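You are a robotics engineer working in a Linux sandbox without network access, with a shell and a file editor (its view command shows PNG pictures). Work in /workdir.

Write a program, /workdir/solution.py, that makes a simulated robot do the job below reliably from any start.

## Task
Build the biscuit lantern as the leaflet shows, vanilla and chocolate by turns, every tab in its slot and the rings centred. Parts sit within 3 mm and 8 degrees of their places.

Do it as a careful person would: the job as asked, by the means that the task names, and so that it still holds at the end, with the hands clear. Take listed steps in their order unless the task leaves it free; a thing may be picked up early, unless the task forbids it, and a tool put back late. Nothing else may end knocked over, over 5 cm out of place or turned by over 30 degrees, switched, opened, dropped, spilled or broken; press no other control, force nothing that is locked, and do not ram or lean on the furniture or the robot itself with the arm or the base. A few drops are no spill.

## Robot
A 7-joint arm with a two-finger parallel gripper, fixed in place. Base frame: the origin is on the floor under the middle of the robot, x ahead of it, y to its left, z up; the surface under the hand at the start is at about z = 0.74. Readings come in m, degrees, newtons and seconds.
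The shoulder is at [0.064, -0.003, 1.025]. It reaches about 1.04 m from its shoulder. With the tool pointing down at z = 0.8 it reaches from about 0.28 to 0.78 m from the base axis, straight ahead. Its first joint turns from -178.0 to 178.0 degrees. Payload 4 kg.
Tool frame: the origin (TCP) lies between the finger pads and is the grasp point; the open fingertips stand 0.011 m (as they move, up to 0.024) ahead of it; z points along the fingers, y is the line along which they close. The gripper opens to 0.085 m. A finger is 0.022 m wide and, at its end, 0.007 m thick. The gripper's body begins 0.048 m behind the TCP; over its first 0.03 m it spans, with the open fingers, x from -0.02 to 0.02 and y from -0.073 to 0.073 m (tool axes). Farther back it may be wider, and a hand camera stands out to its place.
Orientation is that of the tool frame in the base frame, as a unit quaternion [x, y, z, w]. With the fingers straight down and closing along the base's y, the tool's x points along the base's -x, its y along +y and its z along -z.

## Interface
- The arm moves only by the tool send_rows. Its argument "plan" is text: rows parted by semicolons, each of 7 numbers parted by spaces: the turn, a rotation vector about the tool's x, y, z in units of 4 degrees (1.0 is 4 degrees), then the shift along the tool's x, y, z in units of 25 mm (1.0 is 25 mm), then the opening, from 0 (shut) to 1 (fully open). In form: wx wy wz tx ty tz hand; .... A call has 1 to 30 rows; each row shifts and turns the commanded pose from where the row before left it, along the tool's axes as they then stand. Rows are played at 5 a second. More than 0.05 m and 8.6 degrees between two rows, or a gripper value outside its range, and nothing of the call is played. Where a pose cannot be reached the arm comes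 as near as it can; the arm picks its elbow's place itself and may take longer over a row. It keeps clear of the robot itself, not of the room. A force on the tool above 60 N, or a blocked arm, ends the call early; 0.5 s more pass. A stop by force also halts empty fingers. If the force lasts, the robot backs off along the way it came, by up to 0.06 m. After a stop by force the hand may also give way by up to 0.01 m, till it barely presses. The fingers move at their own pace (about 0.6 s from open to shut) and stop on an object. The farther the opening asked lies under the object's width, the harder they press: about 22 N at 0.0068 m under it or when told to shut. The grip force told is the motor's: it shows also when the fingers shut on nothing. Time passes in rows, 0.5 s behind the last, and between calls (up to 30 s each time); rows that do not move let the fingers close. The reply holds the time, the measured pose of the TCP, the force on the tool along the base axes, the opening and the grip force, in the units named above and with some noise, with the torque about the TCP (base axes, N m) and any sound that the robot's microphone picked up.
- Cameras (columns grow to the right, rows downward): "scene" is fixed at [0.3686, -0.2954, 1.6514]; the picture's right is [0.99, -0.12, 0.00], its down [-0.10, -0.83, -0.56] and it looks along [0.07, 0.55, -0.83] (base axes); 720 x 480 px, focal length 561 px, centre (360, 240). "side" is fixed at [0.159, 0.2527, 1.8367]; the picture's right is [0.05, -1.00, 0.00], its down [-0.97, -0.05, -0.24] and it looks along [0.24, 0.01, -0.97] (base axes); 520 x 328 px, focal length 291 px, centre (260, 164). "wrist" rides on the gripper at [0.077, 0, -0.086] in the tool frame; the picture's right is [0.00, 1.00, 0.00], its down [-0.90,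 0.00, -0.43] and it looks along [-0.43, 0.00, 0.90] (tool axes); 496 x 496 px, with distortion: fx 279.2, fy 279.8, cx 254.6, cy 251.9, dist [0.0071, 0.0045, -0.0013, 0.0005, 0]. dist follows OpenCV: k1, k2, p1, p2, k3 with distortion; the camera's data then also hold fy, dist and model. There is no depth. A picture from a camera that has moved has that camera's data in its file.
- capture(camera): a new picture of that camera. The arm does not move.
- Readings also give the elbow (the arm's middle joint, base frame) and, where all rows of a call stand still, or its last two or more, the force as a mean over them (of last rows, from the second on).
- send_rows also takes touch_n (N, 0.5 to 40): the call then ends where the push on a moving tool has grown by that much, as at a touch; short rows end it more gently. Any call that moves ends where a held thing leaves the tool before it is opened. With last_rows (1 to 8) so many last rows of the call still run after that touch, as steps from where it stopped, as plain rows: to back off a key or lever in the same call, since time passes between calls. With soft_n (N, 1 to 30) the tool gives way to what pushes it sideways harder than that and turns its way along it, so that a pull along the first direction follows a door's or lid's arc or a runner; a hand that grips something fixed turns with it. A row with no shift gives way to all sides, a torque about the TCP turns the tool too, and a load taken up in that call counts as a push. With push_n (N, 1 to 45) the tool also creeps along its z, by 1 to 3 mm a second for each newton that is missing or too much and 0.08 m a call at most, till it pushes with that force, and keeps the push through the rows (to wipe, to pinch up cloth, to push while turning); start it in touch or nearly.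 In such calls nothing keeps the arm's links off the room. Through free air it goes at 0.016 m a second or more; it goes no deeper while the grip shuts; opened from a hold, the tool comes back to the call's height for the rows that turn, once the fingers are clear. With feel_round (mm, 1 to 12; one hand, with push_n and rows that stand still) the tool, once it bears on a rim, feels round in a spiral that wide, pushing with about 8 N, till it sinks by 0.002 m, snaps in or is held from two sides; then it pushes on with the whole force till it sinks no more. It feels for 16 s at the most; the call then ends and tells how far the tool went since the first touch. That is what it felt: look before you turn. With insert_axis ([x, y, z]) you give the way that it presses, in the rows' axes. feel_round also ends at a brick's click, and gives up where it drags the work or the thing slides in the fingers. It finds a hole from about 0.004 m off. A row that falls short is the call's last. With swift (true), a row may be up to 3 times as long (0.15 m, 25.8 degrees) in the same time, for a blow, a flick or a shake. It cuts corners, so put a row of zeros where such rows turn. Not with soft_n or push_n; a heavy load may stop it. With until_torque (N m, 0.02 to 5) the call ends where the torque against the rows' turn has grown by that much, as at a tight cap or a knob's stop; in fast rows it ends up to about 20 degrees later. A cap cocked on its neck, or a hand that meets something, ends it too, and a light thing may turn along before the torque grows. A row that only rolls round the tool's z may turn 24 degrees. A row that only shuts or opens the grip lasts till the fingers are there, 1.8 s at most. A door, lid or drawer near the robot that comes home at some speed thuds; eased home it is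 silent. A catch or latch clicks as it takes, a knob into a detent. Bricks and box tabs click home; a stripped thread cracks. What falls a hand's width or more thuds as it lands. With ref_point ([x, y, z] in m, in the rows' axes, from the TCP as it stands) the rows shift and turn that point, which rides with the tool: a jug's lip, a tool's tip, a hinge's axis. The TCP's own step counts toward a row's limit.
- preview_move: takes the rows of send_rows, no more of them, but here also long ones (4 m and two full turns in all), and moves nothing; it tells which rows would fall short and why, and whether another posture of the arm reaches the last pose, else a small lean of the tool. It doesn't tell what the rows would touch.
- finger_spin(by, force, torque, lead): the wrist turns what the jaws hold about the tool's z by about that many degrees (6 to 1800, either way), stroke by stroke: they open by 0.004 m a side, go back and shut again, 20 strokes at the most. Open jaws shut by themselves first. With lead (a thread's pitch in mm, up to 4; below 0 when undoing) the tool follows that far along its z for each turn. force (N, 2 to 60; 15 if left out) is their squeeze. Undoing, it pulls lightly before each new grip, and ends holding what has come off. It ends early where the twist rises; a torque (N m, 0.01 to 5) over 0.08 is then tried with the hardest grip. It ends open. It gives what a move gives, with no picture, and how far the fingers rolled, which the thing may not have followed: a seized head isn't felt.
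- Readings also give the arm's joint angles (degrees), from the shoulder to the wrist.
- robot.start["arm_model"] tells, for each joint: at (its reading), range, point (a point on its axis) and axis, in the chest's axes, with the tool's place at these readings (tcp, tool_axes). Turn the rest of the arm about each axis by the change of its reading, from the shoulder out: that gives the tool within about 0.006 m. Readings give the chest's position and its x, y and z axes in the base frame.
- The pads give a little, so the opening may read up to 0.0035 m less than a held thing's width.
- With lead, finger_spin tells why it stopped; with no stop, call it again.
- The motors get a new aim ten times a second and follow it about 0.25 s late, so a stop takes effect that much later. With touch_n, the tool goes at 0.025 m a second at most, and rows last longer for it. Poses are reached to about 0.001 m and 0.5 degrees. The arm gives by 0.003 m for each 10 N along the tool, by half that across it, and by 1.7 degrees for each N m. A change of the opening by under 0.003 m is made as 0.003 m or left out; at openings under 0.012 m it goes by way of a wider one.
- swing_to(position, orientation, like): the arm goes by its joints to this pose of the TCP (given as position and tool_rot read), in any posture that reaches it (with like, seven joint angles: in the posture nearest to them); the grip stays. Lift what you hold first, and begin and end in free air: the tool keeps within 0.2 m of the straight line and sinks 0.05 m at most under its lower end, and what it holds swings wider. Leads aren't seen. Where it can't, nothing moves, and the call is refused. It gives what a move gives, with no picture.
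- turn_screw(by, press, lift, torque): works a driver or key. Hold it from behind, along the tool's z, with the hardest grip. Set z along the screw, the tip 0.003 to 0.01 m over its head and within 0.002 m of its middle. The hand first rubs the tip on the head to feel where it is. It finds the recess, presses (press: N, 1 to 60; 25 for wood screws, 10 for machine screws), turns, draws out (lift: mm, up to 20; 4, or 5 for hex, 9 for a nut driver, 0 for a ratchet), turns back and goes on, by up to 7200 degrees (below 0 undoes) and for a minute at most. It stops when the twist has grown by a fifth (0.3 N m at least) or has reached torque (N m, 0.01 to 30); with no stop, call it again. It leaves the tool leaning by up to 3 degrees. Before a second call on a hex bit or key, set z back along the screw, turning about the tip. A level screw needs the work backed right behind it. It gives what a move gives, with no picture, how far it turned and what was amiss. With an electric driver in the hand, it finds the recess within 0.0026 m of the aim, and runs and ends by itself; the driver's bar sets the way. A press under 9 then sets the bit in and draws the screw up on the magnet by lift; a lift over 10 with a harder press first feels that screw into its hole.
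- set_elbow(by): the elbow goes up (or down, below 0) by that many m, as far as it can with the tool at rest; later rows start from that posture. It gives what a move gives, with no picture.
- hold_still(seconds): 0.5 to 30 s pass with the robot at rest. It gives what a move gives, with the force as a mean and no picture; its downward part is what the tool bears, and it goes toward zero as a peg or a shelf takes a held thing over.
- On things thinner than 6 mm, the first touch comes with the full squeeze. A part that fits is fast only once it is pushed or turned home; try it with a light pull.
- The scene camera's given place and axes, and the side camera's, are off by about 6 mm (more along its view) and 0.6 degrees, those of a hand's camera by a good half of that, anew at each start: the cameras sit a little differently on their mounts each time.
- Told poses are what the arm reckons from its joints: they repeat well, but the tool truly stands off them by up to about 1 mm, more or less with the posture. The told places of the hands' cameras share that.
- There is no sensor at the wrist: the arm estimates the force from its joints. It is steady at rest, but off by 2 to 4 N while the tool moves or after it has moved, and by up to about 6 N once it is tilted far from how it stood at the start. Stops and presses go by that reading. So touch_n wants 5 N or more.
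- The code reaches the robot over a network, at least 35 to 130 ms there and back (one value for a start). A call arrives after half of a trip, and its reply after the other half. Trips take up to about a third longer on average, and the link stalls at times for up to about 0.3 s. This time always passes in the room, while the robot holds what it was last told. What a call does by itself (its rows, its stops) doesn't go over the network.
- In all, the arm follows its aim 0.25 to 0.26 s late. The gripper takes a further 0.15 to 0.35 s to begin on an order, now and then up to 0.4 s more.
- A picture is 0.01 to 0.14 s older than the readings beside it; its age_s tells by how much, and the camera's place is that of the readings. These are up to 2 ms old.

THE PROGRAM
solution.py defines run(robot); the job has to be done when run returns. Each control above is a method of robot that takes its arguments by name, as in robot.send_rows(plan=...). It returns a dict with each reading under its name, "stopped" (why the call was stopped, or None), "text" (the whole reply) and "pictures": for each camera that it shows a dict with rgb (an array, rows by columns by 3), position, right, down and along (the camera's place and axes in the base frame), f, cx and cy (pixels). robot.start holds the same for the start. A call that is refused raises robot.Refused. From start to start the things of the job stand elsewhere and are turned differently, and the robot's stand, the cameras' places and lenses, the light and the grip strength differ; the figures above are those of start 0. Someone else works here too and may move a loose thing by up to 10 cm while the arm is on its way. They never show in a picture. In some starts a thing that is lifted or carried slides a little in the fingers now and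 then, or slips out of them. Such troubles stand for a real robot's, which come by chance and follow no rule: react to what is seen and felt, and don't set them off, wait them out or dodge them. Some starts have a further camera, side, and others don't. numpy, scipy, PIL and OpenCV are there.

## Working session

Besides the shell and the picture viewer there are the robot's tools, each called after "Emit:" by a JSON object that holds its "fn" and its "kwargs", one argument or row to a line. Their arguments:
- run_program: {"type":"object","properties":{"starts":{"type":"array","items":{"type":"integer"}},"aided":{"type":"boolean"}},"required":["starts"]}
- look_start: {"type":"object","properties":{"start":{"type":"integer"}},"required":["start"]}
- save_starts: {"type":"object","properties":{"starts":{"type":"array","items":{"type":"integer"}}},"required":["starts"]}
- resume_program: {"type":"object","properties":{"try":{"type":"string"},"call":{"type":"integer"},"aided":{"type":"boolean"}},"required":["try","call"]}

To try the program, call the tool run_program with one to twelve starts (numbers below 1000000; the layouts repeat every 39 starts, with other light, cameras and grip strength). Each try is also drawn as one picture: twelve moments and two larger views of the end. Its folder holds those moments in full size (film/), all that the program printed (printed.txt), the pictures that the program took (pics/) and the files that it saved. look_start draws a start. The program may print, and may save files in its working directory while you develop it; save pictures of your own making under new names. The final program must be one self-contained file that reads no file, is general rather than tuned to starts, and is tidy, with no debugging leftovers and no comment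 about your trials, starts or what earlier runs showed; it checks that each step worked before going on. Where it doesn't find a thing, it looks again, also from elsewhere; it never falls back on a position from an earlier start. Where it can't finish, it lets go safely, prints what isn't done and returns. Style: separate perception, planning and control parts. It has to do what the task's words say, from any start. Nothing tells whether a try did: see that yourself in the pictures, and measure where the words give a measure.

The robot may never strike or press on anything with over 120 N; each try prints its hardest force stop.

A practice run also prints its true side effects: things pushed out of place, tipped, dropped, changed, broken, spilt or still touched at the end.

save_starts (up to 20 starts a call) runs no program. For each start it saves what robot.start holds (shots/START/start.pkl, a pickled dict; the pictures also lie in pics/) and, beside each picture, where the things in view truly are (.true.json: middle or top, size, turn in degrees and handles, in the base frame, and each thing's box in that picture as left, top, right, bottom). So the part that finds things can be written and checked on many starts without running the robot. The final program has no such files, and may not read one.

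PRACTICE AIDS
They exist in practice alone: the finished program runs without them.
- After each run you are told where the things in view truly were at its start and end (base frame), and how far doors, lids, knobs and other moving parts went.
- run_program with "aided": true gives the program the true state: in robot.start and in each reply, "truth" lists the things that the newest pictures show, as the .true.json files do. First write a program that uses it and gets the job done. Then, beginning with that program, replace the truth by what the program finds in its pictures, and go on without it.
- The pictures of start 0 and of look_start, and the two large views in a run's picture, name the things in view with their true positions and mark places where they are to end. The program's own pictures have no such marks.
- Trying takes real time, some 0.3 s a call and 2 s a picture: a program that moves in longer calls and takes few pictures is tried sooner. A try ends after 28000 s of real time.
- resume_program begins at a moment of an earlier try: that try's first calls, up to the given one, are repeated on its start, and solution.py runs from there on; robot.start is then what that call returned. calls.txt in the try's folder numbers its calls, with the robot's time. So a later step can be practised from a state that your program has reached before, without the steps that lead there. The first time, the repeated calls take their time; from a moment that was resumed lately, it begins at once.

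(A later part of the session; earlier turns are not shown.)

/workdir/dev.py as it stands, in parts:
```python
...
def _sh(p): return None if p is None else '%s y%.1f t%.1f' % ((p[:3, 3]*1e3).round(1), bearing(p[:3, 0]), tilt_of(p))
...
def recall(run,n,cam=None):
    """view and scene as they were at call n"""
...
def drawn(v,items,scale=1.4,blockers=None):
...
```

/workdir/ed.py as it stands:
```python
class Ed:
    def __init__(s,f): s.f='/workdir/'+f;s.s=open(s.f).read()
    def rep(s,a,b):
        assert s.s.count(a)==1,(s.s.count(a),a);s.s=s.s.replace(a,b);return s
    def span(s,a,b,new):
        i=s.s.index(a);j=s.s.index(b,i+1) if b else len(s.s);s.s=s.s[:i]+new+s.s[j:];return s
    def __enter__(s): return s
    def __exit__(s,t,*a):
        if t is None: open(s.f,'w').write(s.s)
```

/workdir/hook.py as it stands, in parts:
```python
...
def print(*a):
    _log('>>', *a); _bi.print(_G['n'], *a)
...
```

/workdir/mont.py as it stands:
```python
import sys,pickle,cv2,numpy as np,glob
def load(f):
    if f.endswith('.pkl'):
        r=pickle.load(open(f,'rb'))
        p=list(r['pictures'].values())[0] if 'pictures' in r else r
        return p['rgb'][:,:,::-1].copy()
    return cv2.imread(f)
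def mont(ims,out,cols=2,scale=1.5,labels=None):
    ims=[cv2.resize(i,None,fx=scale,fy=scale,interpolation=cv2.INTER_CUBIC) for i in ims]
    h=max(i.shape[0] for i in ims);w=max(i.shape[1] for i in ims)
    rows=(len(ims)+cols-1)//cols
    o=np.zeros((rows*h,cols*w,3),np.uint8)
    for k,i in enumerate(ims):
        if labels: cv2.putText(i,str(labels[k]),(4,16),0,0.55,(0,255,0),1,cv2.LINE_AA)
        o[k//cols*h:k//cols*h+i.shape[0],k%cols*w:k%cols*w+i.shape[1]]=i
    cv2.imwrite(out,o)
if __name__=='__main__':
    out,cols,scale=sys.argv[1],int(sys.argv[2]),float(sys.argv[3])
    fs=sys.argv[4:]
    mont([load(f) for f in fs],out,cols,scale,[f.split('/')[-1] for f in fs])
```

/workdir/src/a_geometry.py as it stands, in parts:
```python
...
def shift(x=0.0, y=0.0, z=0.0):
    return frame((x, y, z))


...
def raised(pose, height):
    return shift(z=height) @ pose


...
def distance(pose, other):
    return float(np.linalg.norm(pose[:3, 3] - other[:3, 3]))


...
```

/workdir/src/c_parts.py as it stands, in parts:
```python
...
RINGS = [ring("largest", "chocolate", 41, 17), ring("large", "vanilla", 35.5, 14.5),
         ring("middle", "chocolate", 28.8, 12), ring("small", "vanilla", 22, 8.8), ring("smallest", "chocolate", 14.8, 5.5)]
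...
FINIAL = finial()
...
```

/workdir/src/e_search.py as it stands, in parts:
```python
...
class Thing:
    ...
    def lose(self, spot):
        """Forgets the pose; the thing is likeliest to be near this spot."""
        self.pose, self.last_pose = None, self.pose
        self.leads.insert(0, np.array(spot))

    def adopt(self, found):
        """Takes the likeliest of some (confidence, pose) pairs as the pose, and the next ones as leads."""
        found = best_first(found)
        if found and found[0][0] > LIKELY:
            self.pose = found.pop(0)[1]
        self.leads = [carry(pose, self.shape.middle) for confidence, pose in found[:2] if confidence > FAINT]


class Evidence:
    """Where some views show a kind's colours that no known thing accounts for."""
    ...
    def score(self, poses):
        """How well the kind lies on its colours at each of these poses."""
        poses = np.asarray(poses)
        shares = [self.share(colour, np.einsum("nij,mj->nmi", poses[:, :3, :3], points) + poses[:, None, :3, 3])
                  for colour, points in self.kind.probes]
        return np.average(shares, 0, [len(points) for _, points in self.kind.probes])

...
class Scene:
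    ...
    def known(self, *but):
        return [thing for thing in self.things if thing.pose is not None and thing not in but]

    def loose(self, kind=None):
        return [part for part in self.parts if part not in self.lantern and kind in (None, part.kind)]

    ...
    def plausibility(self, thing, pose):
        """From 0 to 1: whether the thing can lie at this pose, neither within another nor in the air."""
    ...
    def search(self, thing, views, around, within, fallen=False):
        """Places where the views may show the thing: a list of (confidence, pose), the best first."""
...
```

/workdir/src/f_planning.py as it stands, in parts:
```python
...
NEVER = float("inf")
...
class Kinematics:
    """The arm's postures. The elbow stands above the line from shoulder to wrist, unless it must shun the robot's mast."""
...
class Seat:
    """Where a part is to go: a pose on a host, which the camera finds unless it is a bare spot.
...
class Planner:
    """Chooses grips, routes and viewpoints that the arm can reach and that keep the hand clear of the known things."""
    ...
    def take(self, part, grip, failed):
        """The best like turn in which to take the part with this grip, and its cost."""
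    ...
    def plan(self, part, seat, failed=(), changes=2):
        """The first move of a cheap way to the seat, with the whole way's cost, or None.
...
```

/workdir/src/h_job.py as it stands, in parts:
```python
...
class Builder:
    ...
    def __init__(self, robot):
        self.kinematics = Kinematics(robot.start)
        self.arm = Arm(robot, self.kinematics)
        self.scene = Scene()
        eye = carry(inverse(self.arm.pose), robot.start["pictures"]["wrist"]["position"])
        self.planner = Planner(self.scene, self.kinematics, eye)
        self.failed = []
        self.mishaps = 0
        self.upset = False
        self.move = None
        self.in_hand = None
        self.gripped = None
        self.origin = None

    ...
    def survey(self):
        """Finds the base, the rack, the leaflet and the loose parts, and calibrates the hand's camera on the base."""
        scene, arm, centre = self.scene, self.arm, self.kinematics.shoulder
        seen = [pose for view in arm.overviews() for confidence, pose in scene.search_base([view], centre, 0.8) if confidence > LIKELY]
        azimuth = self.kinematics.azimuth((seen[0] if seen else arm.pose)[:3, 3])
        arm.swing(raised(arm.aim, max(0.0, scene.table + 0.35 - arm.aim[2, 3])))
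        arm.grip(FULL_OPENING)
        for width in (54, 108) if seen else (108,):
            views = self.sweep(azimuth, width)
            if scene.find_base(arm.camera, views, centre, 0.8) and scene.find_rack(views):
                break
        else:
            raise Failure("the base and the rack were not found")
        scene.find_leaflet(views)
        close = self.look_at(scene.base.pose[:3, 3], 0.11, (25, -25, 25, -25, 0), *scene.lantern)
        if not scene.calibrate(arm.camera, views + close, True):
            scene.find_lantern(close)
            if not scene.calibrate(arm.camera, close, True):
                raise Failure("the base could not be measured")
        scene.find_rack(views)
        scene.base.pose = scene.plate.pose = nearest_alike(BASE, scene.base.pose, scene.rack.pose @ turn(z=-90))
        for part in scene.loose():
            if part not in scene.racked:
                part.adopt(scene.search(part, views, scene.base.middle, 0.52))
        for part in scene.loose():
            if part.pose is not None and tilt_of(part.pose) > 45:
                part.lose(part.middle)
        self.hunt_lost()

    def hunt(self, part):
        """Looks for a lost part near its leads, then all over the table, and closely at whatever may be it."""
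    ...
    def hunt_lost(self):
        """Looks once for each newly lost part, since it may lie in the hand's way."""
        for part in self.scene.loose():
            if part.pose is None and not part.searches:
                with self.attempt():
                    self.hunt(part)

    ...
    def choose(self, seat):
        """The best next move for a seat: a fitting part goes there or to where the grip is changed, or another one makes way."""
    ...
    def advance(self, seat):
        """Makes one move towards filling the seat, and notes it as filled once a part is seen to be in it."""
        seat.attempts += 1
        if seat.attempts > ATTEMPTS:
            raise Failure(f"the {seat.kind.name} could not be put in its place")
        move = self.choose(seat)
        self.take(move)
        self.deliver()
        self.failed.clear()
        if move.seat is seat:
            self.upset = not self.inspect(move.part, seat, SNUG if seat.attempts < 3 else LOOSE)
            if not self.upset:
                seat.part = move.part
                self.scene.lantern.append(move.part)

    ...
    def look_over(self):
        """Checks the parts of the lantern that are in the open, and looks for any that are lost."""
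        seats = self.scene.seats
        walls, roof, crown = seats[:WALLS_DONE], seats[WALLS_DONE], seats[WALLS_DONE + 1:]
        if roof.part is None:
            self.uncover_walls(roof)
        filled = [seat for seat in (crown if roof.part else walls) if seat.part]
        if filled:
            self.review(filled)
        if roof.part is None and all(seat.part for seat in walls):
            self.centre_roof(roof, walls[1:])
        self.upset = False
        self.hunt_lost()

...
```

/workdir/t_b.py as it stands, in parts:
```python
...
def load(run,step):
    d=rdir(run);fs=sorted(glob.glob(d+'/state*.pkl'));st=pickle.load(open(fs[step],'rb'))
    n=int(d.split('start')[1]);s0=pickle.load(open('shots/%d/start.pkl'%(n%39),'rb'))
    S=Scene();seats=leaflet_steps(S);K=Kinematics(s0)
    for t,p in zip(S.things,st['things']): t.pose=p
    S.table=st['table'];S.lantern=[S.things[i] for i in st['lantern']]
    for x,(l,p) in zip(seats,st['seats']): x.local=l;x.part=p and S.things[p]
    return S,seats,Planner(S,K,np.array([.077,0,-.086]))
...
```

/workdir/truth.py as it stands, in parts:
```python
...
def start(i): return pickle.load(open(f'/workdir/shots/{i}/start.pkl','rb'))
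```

```bash
cd /workdir && export OMP_NUM_THREADS=1 && cat > /tmp/e.py <<'E'
from ed import Ed
with Ed('src/h_job.py') as e:
    e.rep('''                part.lose(part.middle)
        self.hunt_lost()
''','''                part.lose(part.middle)
''')
    e.rep('''        self.upset = False
        self.hunt_lost()
''','''        self.upset = False
''')
    e.rep('''        move = self.choose(seat)
''','''        self.hunt_lost()
        move = self.choose(seat)
''')
    e.rep('''in the open, and looks for any that are lost."""''','''in the open."""''')
E
python3 - < /tmp/e.py; cat > /tmp/e.py <<'E'
from dev import *
from dev import _sh
def views(run,ns):
    v,S=recall(run,ns[-1]);return [recall(run,n,v.camera)[0] for n in ns],S
def show(t,f): print(t,[(round(c,2),_sh(p)) for c,p in f[:3]])
V,S=views('025_start70',list(range(7,26,2)));v,S=recall('025_start70',41)
for x in V: x.camera=v.camera
for p in S.parts[12:]: p.pose=None
for p in S.parts[12:]:
    f=S.search(p,V,S.base.middle,.52);show(p.kind.name,f);p.adopt(f)
for ns in ([512,514,516],[518,520,522],[641,643,645],[672,674,676],[696,698,700]):
    V,S=views('025_start74',ns);p=S.loose(RINGS[1])[0];p.pose=None
    show(ns,S.search(p,V,S.base.middle,.2,True))
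V,S=views('025_start74',[641,643,645]);p=S.loose(RINGS[1])[0];big=[t for t in S.parts if t.kind is RINGS[0]][0]
p.last_pose=raised(big.pose,.011);S.lantern.remove(big);big.pose=None;p.pose=None
show('recall',S.recall(p,V));show('largest',S.search(big,V,S.base.middle,.2,True))
E
python3 - < /tmp/e.py; cat t_b.py
```

```text
roof [(0.74, '[190.2 516.4 764.4] y-59.8 t0.0'), (0.26, '[246.9 790.7 764.1] y-14.8 t0.0')]
finial [(0.7, '[678.6 144.1 748.7] y40.5 t76.6')]
candle [(0.72, '[361.7 243.1 746.2] y86.5 t20.9'), (0.3, '[758.  437.1 744.4] y0.1 t12.7'), (0.3, '[431.4  12.3 758.4] y124.9 t90.0')]
largest ring [(0.8, '[317.3 667.6 761.1] y178.9 t0.0'), (0.36, '[ 97.1 755.5 764.3] y-179.3 t27.2')]
large ring [(0.61, '[213.4 782.3 760.8] y110.0 t0.0'), (0.38, '[ -6.1 654.8 761.7] y-134.5 t29.2'), (0.22, '[200.7 471.2 777.7] y28.2 t88.0')]
middle ring [(0.66, '[101.  753.4 761.1] y143.4 t0.0'), (0.36, '[226.  638.7 760.1] y164.3 t44.3')]
small ring [(0.69, '[-14.5 641.1 761.1] y76.9 t0.0'), (0.06, '[195.8 465.9 766.7] y50.2 t84.4'), (0.05, '[226.3 491.8 761.4] y-68.8 t85.2')]
smallest ring [(0.74, '[238.4 629.4 761.2] y-57.2 t0.0'), (0.35, '[599.6 578.9 766.6] y-112.7 t80.7'), (0.24, '[664.6 152.1 754.5] y-155.6 t80.3')]
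[512, 514, 516] [(0.34, '[360.1 447.5 823. ] y-43.2 t89.1'), (0.31, '[289.9 358.  848.3] y144.7 t82.5'), (0.3, '[438.1 622.9 827.9] y146.1 t77.1')]
[518, 520, 522] [(0.32, '[295.7 395.4 837.1] y133.9 t40.8'), (0.22, '[392.9 596.1 851.3] y-145.6 t85.7'), (0.21, '[299.2 423.3 798.4] y168.8 t88.9')]
[641, 643, 645] [(0.34, '[301.  420.7 808.5] y164.9 t62.8'), (0.31, '[296.9 396.8 830.3] y109.8 t52.3'), (0.24, '[337.1 443.  830.9] y-3.9 t68.7')]
[672, 674, 676] [(0.31, '[292.1 403.6 830. ] y89.7 t68.6'), (0.22, '[313.3 432.7 834.7] y60.6 t56.3'), (0.2, '[310.8 430.5 754.8] y-144.5 t43.2')]
[696, 698, 700] [(0.6, '[383.1 452.2 773.8] y134.5 t85.4'), (0.57, '[374.3 444.1 777.8] y134.8 t93.9'), (0.28, '[286.3 407.4 823.9] y96.1 t80.0')]
recall [(0.61, '[334.2 403.5 867.8] y-134.8 t0.0')]
largest [(0.65, '[414.  332.3 765.6] y111.8 t11.1'), (0.64, '[413.9 332.3 766.3] y112.2 t11.6'), (0.14, '[222.4 237.  830.2] y129.9 t45.2')]
from dev import *
from scipy.optimize import linprog
import time
def load(run,step):
    d=rdir(run);fs=sorted(glob.glob(d+'/state*.pkl'));st=pickle.load(open(fs[step],'rb'))
    n=int(d.split('start')[1]);s0=pickle.load(open('shots/%d/start.pkl'%(n%39),'rb'))
    S=Scene();seats=leaflet_steps(S);K=Kinematics(s0)
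    for t,p in zip(S.things,st['things']): t.pose=p
    S.table=st['table'];S.lantern=[S.things[i] for i in st['lantern']]
    for x,(l,p) in zip(seats,st['seats']): x.local=l;x.part=p and S.things[p]
    return S,seats,Planner(S,K,np.array([.077,0,-.086]))
def heights(S,xy,part):
    zs=S.table+np.arange(0.14,0,-0.001);P=np.concatenate([np.repeat(xy,len(zs),0),np.tile(zs,len(xy))[:,None]],1)
    inside=(S.gaps(P,part,S.leaflet,S.beyond)<0.0006).reshape(len(xy),-1)
    h=np.where(inside.any(1),zs[inside.argmax(1)],S.table)
    l=carry(inverse(S.base.pose),np.c_[xy,h]);tray=(l[:,1]<-.135)&(l[:,1]>-.42)&(l[:,0]<.165)&(l[:,0]>-.12)
    return np.maximum(h,S.table+.01*tray)
def fall(S,part,xy,yaw):
    rest=(part.kind.rests[1:2] or part.kind.rests)[0];A=turn(z=yaw)@rest@shift(*-part.shape.middle)
    q=carry(A,part.shape.skin[::2]);h=heights(S,q[:,:2]+xy,part)
    r=linprog([0,0,1],-np.c_[q[:,:2],np.ones(len(q))],q[:,2]-h,bounds=[(-2,2),(-2,2),(0,2)]).x
    n=unit([-r[0],-r[1],1])
    if angle_between(n,UP)>30: return None
    return shift(*xy,r[2])@turn_onto(UP,n)@A
def bench(run,step,count,seed=0,verbose=True):
    S,seats,P=load(run,step);seat=seats[step];rng=np.random.default_rng(seed);part=S.loose(seat.kind)[0];home=part.middle;res=[]
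    while len(res)<count:
        xy=(home+rng.uniform(0,.9)*(seat.pose[:3,3]-home))[:2]+rng.normal(0,.035,2);pose=fall(S,part,xy,rng.uniform(0,360))
        if pose is None or carry(pose,part.shape.middle)[2]>S.table+.035: continue
        part.pose=pose;t=time.time();m=P.plan(part,seat)
        tag='none' if m is None else 'direct' if m.seat is seat else 'bare' if m.seat.bare else 'stand'
        if m is None and not any(P.take(part,g,())[1]<NEVER for g in part.kind.grips): tag='nogrip'
        if m is None: tag+=' push %s'%((r:=P.push(part)) and (difference(r[1],r[0])[:2]*1e3).round())
        res.append(tag)
        if verbose: print(run,seat.kind.name,(carry(inverse(S.base.pose),part.middle)*1e3).round(),tag,m and round(m.cost,1),'%.0fs'%(time.time()-t),flush=True)
    return res
if __name__=='__main__':
    for a in sys.argv[2:]:
        run,step=a.split(':');bench(run,int(step),int(sys.argv[1]))
```

```bash
cd /workdir && export OMP_NUM_THREADS=1 && cat > /tmp/e.py <<'E'
from dev import *
from dev import _sh
import time
def views(run,ns):
    v,S=recall(run,ns[-1]);return [recall(run,n,v.camera)[0] for n in ns],S
V,S=views('025_start74',[696,698,700]);p=S.loose(RINGS[1])[0];p.pose=None
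E=Evidence(p.kind,V,S.known(p))
for c,q in S.search(p,V,S.base.middle,.2,True): print(round(c,2),_sh(q),E.score([q]),S.plausibility(p,q))
V,S=views('025_start74',[641,643,645]);p=S.loose(RINGS[1])[0];big=[t for t in S.parts if t.kind is RINGS[0]][0]
S.lantern.remove(big);big.pose=None;p.pose=None
f=S.search(big,V,S.base.middle,.2,True);big.adopt(f);print(Evidence(big.kind,V,S.known(big)).score([big.pose]))
K=Kinematics(pickle.load(open('shots/35/start.pkl','rb')));P=Planner(S,K,np.array([.077,0,-.086]))
seat=Seat(big.kind,S.lantern[-1],shift(z=.011));t=time.time();m=P.plan(big,seat);print(S.lantern[-1].kind.name,m and (m.cost,m.seat.bare),time.time()-t)
V,S=views('025_start64',[971,973,975]);p=S.loose(FINIAL)[0];p.pose=None
p.adopt(S.search(p,V,np.array([.39,.159,.75]),.2,True));print(_sh(p.pose))
K=Kinematics(pickle.load(open('shots/25/start.pkl','rb')));P=Planner(S,K,np.array([.077,0,-.086]))
print([(round(P.take(p,g,())[1],1)) for g in p.kind.grips if P.take(p,g,())[1]<NEVER])
print([_sh(t.pose) for t in S.known() if distance(t.pose,p.pose)<.15 and t not in S.lantern])
mont([drawn(v,[(p.shape,p.pose)],1.3) for v in V],'v/a.png',3,1)
E
python3 - < /tmp/e.py; sed -n '/^ *975/,$p' runs/025_start64/log.txt | cut -c1-150 | head
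```

```text
0.6 [383.1 452.2 773.8] y134.5 t85.4 [0.358] 1.0
0.57 [374.3 444.1 777.8] y134.8 t93.9 [0.347] 1.0
0.28 [286.3 407.4 823.9] y96.1 t80.0 [0.341] 0.5106351981351981
0.22 [339.3 439.9 823. ] y37.5 t57.1 [0.328] 0.5871212121212122
0.13 [309.7 417.6 868.2] y31.8 t0.0 [0.296] 0.8020104895104895
[0.527]
roof (np.float64(1.911802168622148), False) 3.5270798206329346
[390.5 159.  748.1] y-108.8 t88.2
[np.float64(1.2), np.float64(1.2), np.float64(1.0), np.float64(1.0), np.float64(1.1), np.float64(1.1), np.float64(5.5), np.float64(3.4), np.float64(4.4), np.float64(4.2)]
['[390.5 159.  748.1] y-108.8 t88.2']
975 1594  find finial 3 [(0.69, '[390.5 159.  748.1] y-108.8 t88.3'), (0.69, '[390.4 159.1 748.1] y-108.8 t88.3')]  T? 8.5s
975 1594 PUSH ['[357.1 163.1 769.9] y90.0 t160.0', '[397.1 163.1 769.9] y90.0 t160.0'] 0.4s
976 1606  shut 0.0>0.0/31.5
976 1606  route [(0.869), (0.809)] 0.2s
979 1620  feel True [0.3 -0.0 0.1 0.2 0.1 -0.1]
980 1623  feel True [-0.1 0.1 0.3 0.2 0.1 -0.1]
982 1626 >> Trying again: there was no room to take the finial.
983 1627  route [(0.869), (0.929)] 0.1s
990 1652  find finial 3 [(0.72, '[417.8 159.5 748.6] y56.4 t84.2'), (0.72, '[417.8 159.5 748.6] y56.3 t84.2')]  T? 15.0s
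990 1652 PUSH ['[394.9 152.1 768.8] y105.0 t160.0', '[433.6 162.4 768.8] y105.0 t160.0'] 0.4s
```

View /workdir/v/a.png

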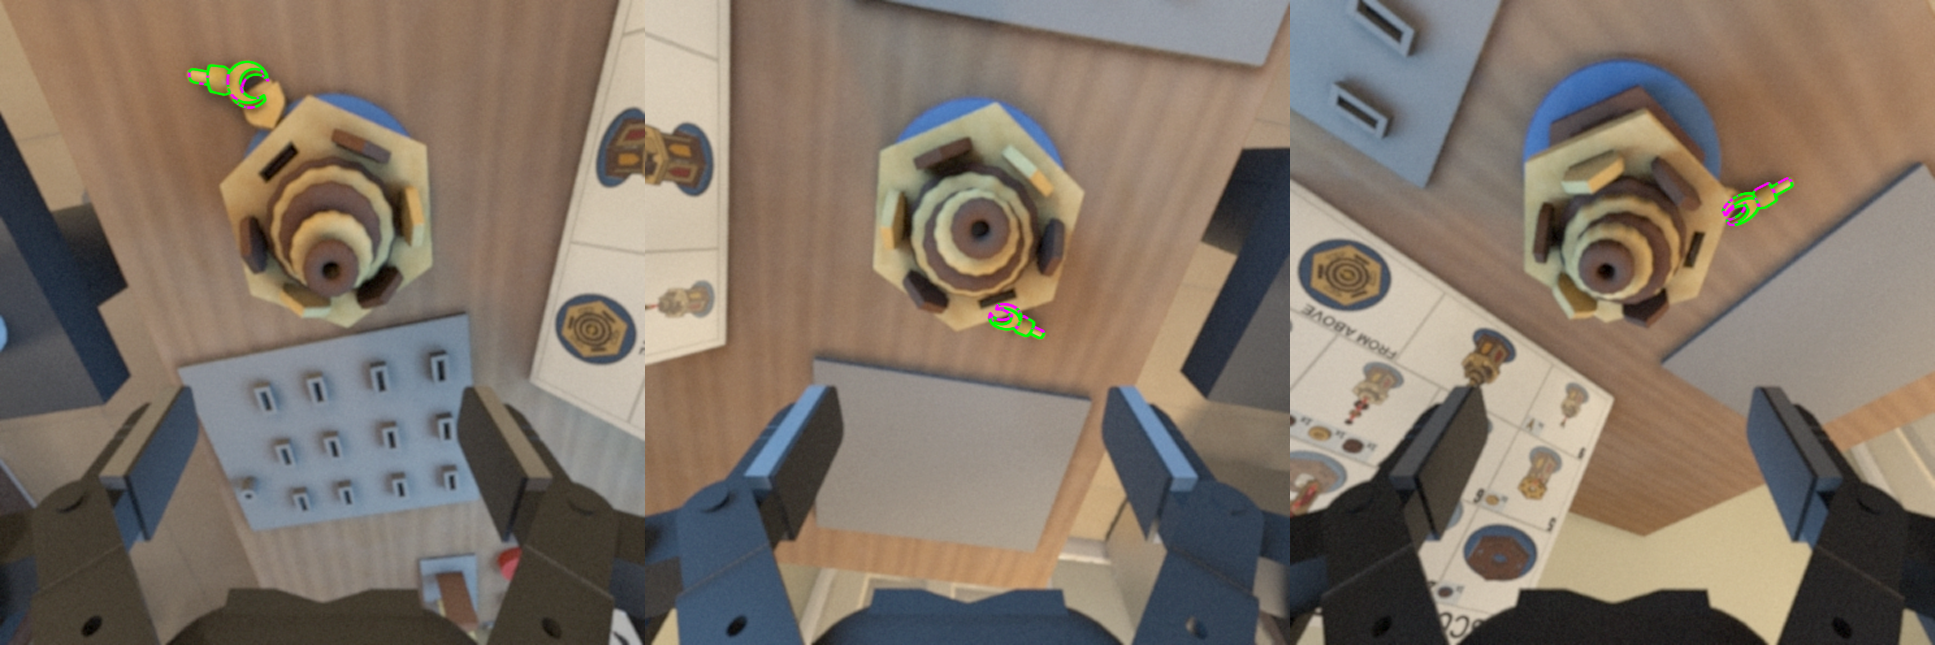

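```bash
cd /workdir && wc -l src/*.py && cat src/a*.py src/b*.py
```

```text
   107 src/a_geometry.py
   165 src/b_solids.py
   218 src/c_parts.py
   243 src/d_vision.py
   463 src/e_search.py
   439 src/f_planning.py
   138 src/g_control.py
   501 src/h_job.py
  2274 total
"""Builds the biscuit lantern: candle, windows, roof, rings, leaves and finial, in the leaflet's order.

Parts of this file: geometry, shapes, perception, planning, control, and the job itself.
Lengths are in metres and angles in degrees unless said otherwise; poses are 4 x 4 matrices.
"""
import contextlib
import functools
import itertools

import cv2
import numpy as np
from scipy.spatial import ConvexHull
from scipy.spatial.transform import Rotation

# ======================================================================================================================
# Geometry
# ======================================================================================================================

MM = 0.001
UP = np.array([0.0, 0.0, 1.0])


def unit(v):
    v = np.asarray(v, float)
    return v / np.maximum(np.linalg.norm(v, axis=-1, keepdims=True), 1e-12)


def wrap(angle, period=360.0):
    return (angle + period / 2) % period - period / 2


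def heading(angle):
    return np.array([np.cos(np.radians(angle)), np.sin(np.radians(angle)), 0.0])


def bearing(v):
    return float(np.degrees(np.arctan2(v[1], v[0])))


def angle_between(a, b):
    return float(np.degrees(np.arccos(np.clip(unit(a) @ unit(b), -1, 1))))


def frame(position=(0, 0, 0), axes=None):
    pose = np.eye(4)
    pose[:3, 3] = position
    if axes is not None:
        pose[:3, :3] = axes
    return pose


def shift(x=0.0, y=0.0, z=0.0):
    return frame((x, y, z))


def turn(x=0.0, y=0.0, z=0.0):
    """The pose that turns by the rotation vector (x, y, z)."""
    return frame(axes=cv2.Rodrigues(np.radians([float(x), float(y), float(z)]))[0])


def turn_of(pose):
    return Rotation.from_matrix(pose[:3, :3]).as_rotvec(degrees=True)


def inverse(pose):
    return frame(-pose[:3, :3].T @ pose[:3, 3], pose[:3, :3].T)


def carry(pose, points):
    return np.asarray(points, float) @ pose[:3, :3].T + pose[:3, 3]


def raised(pose, height):
    return shift(z=height) @ pose


def nudged(pose, change):
    """The pose shifted by change[:3] and turned about its own origin by change[3:], both in the outer axes."""
    return frame(pose[:3, 3] + change[:3], turn(*change[3:6])[:3, :3] @ pose[:3, :3])


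def difference(pose, other):
    """The change that nudges `other` into `pose`."""
    return np.r_[pose[:3, 3] - other[:3, 3], turn_of(frame(axes=pose[:3, :3] @ other[:3, :3].T))]


def distance(pose, other):
    return float(np.linalg.norm(pose[:3, 3] - other[:3, 3]))


def tilt_of(pose):
    return angle_between(pose[:3, 2], UP)


def turn_onto(a, b):
    """The shortest turn that takes direction a to direction b."""
    axis = np.cross(a, b)
    if np.linalg.norm(axis) < 1e-9:
        axis = np.cross(a, [0.6, 0.8, 0.0] if abs(a[2]) > 0.5 else UP)
    return turn(*(unit(axis) * angle_between(a, b)))


def levelled(pose):
    """The same pose with its z axis set upright."""
    return frame(pose[:3, 3], turn_onto(pose[:3, 2], UP)[:3, :3] @ pose[:3, :3])


# ======================================================================================================================
# Shapes
# ======================================================================================================================

class Solid:
    """A lump with flat faces. A face is a list of loops: its outline, anticlockwise from outside, then its holes."""

    def __init__(self, faces):
        self.faces = [[np.asarray(loop, float) for loop in face] for face in faces]
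        self.corners = np.unique(np.vstack([face[0] for face in self.faces]).round(7), axis=0)
        self.planes = np.unique(ConvexHull(self.corners).equations.round(5), axis=0)

    def moved(self, pose):
        return Solid([[carry(pose, loop) for loop in face] for face in self.faces])

    def gap(self, points):
        """How far points lie outside the solid's hull, at least."""
        return (points @ self.planes[:, :3].T + self.planes[:, 3]).max(-1)

    def hides(self, eye, points):
        """Whether the solid's hull stands between the eye and each point."""
        normals, offsets = self.planes[:, :3], self.planes[:, 3]
        slope = (points - eye) @ normals.T
        cut = -(normals @ eye + offsets) / np.where(np.abs(slope) < 1e-12, 1e-12, slope)
        enter = np.where(slope < 0, cut, 0).max(1)
        leave = np.where(slope >= 0, cut, 1).min(1)
        return enter < np.minimum(leave, 0.995)

    def marks(self, spacing):
        """Rows of: a point on an edge, its direction, the normals left and right of it, and whether it rims a hole."""
        edges = {}
        for face in self.faces:
            normal = unit(np.cross(face[0], np.roll(face[0], -1, 0)).sum(0))
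            for loop in face:
                for a, b in zip(loop, np.roll(loop, -1, 0)):
                    key = tuple(sorted((tuple(a.round(6) + 0.0), tuple(b.round(6) + 0.0))))
                    edges.setdefault(key, []).append((a, b, normal, loop is not face[0]))
        marks = []
        for sides in edges.values():
            if len(sides) == 2 and sides[0][2] @ sides[1][2] < 0.9995:
                (a, b, left, hole), (_, _, right, _) = sides
                count = int(np.linalg.norm(b - a) / spacing + 0.8)
                marks += [np.r_[a + (b - a) * (k + 0.5) / count, unit(b - a), left, right, hole] for k in range(count)]
        return np.array(marks)

    def skin(self, spacing):
        """Points spread over the faces."""
        points = [self.corners]
        for face in self.faces:
            origin = face[0][0]
            normal = unit(np.cross(face[0], np.roll(face[0], -1, 0)).sum(0))
            first = unit(face[0][1] - origin)
            axes = np.array([first, np.cross(normal, first)])
            loops = [((loop - origin) @ axes.T / MM).astype(np.float32) for loop in face]
            low, high = loops[0].min(0), loops[0].max(0)
            counts = np.ceil((high - low) * MM / spacing).astype(int)
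            for cell in np.ndindex(*counts):
                spot = low + (high - low) * (np.array(cell) + 0.5) / counts
                inside = [cv2.pointPolygonTest(loop, spot.tolist(), False) > 0 for loop in loops]
                if inside[0] and not any(inside[1:]):
                    points.append([origin + spot * MM @ axes])
        return np.vstack(points)


def walls(lower, upper):
    n = len(lower)
    return [[[lower[i], lower[(i + 1) % n], upper[(i + 1) % n], upper[i]]] for i in range(n)]


def at_height(outline, z):
    return np.c_[outline, np.full(len(outline), z)]


def circle(radius, count=32, start=0.0):
    angles = np.radians(start) + np.arange(count) * 2 * np.pi / count
    return np.c_[radius * np.cos(angles), radius * np.sin(angles)]


def rectangle(x0, x1, y0, y1):
    return np.array([[x0, y0], [x1, y0], [x1, y1], [x0, y1]], float)


def mirrored(half):
    """A symmetric outline from its right half, given from the foot up."""
    half = np.asarray(half, float)
    return np.vstack([half, (half[half[:, 0] > 0] * [-1, 1])[::-1]])


def loft(levels):
    """A solid through (anticlockwise outline, height) pairs in mm, from the foot up."""
    loops = [at_height(outline, z) * MM for outline, z in levels]
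    faces = [[loops[0][::-1]], [loops[-1]]]
    for lower, upper in zip(loops, loops[1:]):
        faces += walls(lower, upper)
    return Solid(faces)


def prism(outline, z0, z1, holes=()):
    """An upright prism, in mm. Of its holes only the rims count as edges."""
    lower, upper = at_height(outline, z0) * MM, at_height(outline, z1) * MM
    faces = [[upper], [lower[::-1]]] + walls(lower, upper)
    for hole in holes:
        top, bottom = at_height(hole[::-1], z1) * MM, at_height(hole[::-1], z0) * MM
        faces[0].append(top)
        faces[1].append(bottom[::-1])
        faces += walls(top - 0.1 * MM * UP, top) + walls(bottom, bottom + 0.1 * MM * UP)
    return Solid(faces)


def box(x0, x1, y0, y1, z0, z1):
    return prism(rectangle(x0, x1, y0, y1), z0, z1)


def lathe(profile, count=24):
    """A round solid from (radius, height) pairs in mm."""
    return loft([(circle(radius, count), z) for radius, z in profile])


def slab(outline, thickness, holes=()):
    """An upright plate, in mm: the outline lies in x and z, the thickness along y."""
    return prism(outline, -thickness / 2, thickness / 2, holes).moved(turn(x=90))


class Shape:
    """A few solids that make one thing, its colour, and whether its edges are crisp or rounded.

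    A patch is a pair of another colour and the solid within which the thing has it.
    """

    def __init__(self, solids, colour=None, spacing=1.5 * MM, crisp=True, patches=()):
        self.solids = solids
        self.colour = colour
        self.patches = list(patches)
        self.spacing = spacing
        self.crisp = crisp
        self.corners = np.vstack([solid.corners for solid in solids])
        self.middle = (self.corners.min(0) + self.corners.max(0)) / 2
        self.radius = np.linalg.norm(self.corners - self.middle, axis=1).max()

    def marks(self):
        """For each solid, the marks of those edges that no other solid covers."""
        found = []
        for solid in self.solids:
            marks = solid.marks(self.spacing)
            for other in self.solids:
                marks = marks[(other is solid) | (other.gap(marks[:, :3]) > 0.05 * MM)]
            found.append(marks)
        return found

    def skin(self):
        return np.vstack([solid.skin(3 * self.spacing) for solid in self.solids] + [m[::2, :3] for m in self.marks])

    def gap(self, points):
        return np.min([solid.gap(points) for solid in self.solids], 0)

    def hides(self, eye, points, but=None):
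        hidden = np.zeros(len(points), bool)
        for solid in self.solids:
            if solid is not but:
                hidden |= solid.hides(eye, points)
        return hidden
```

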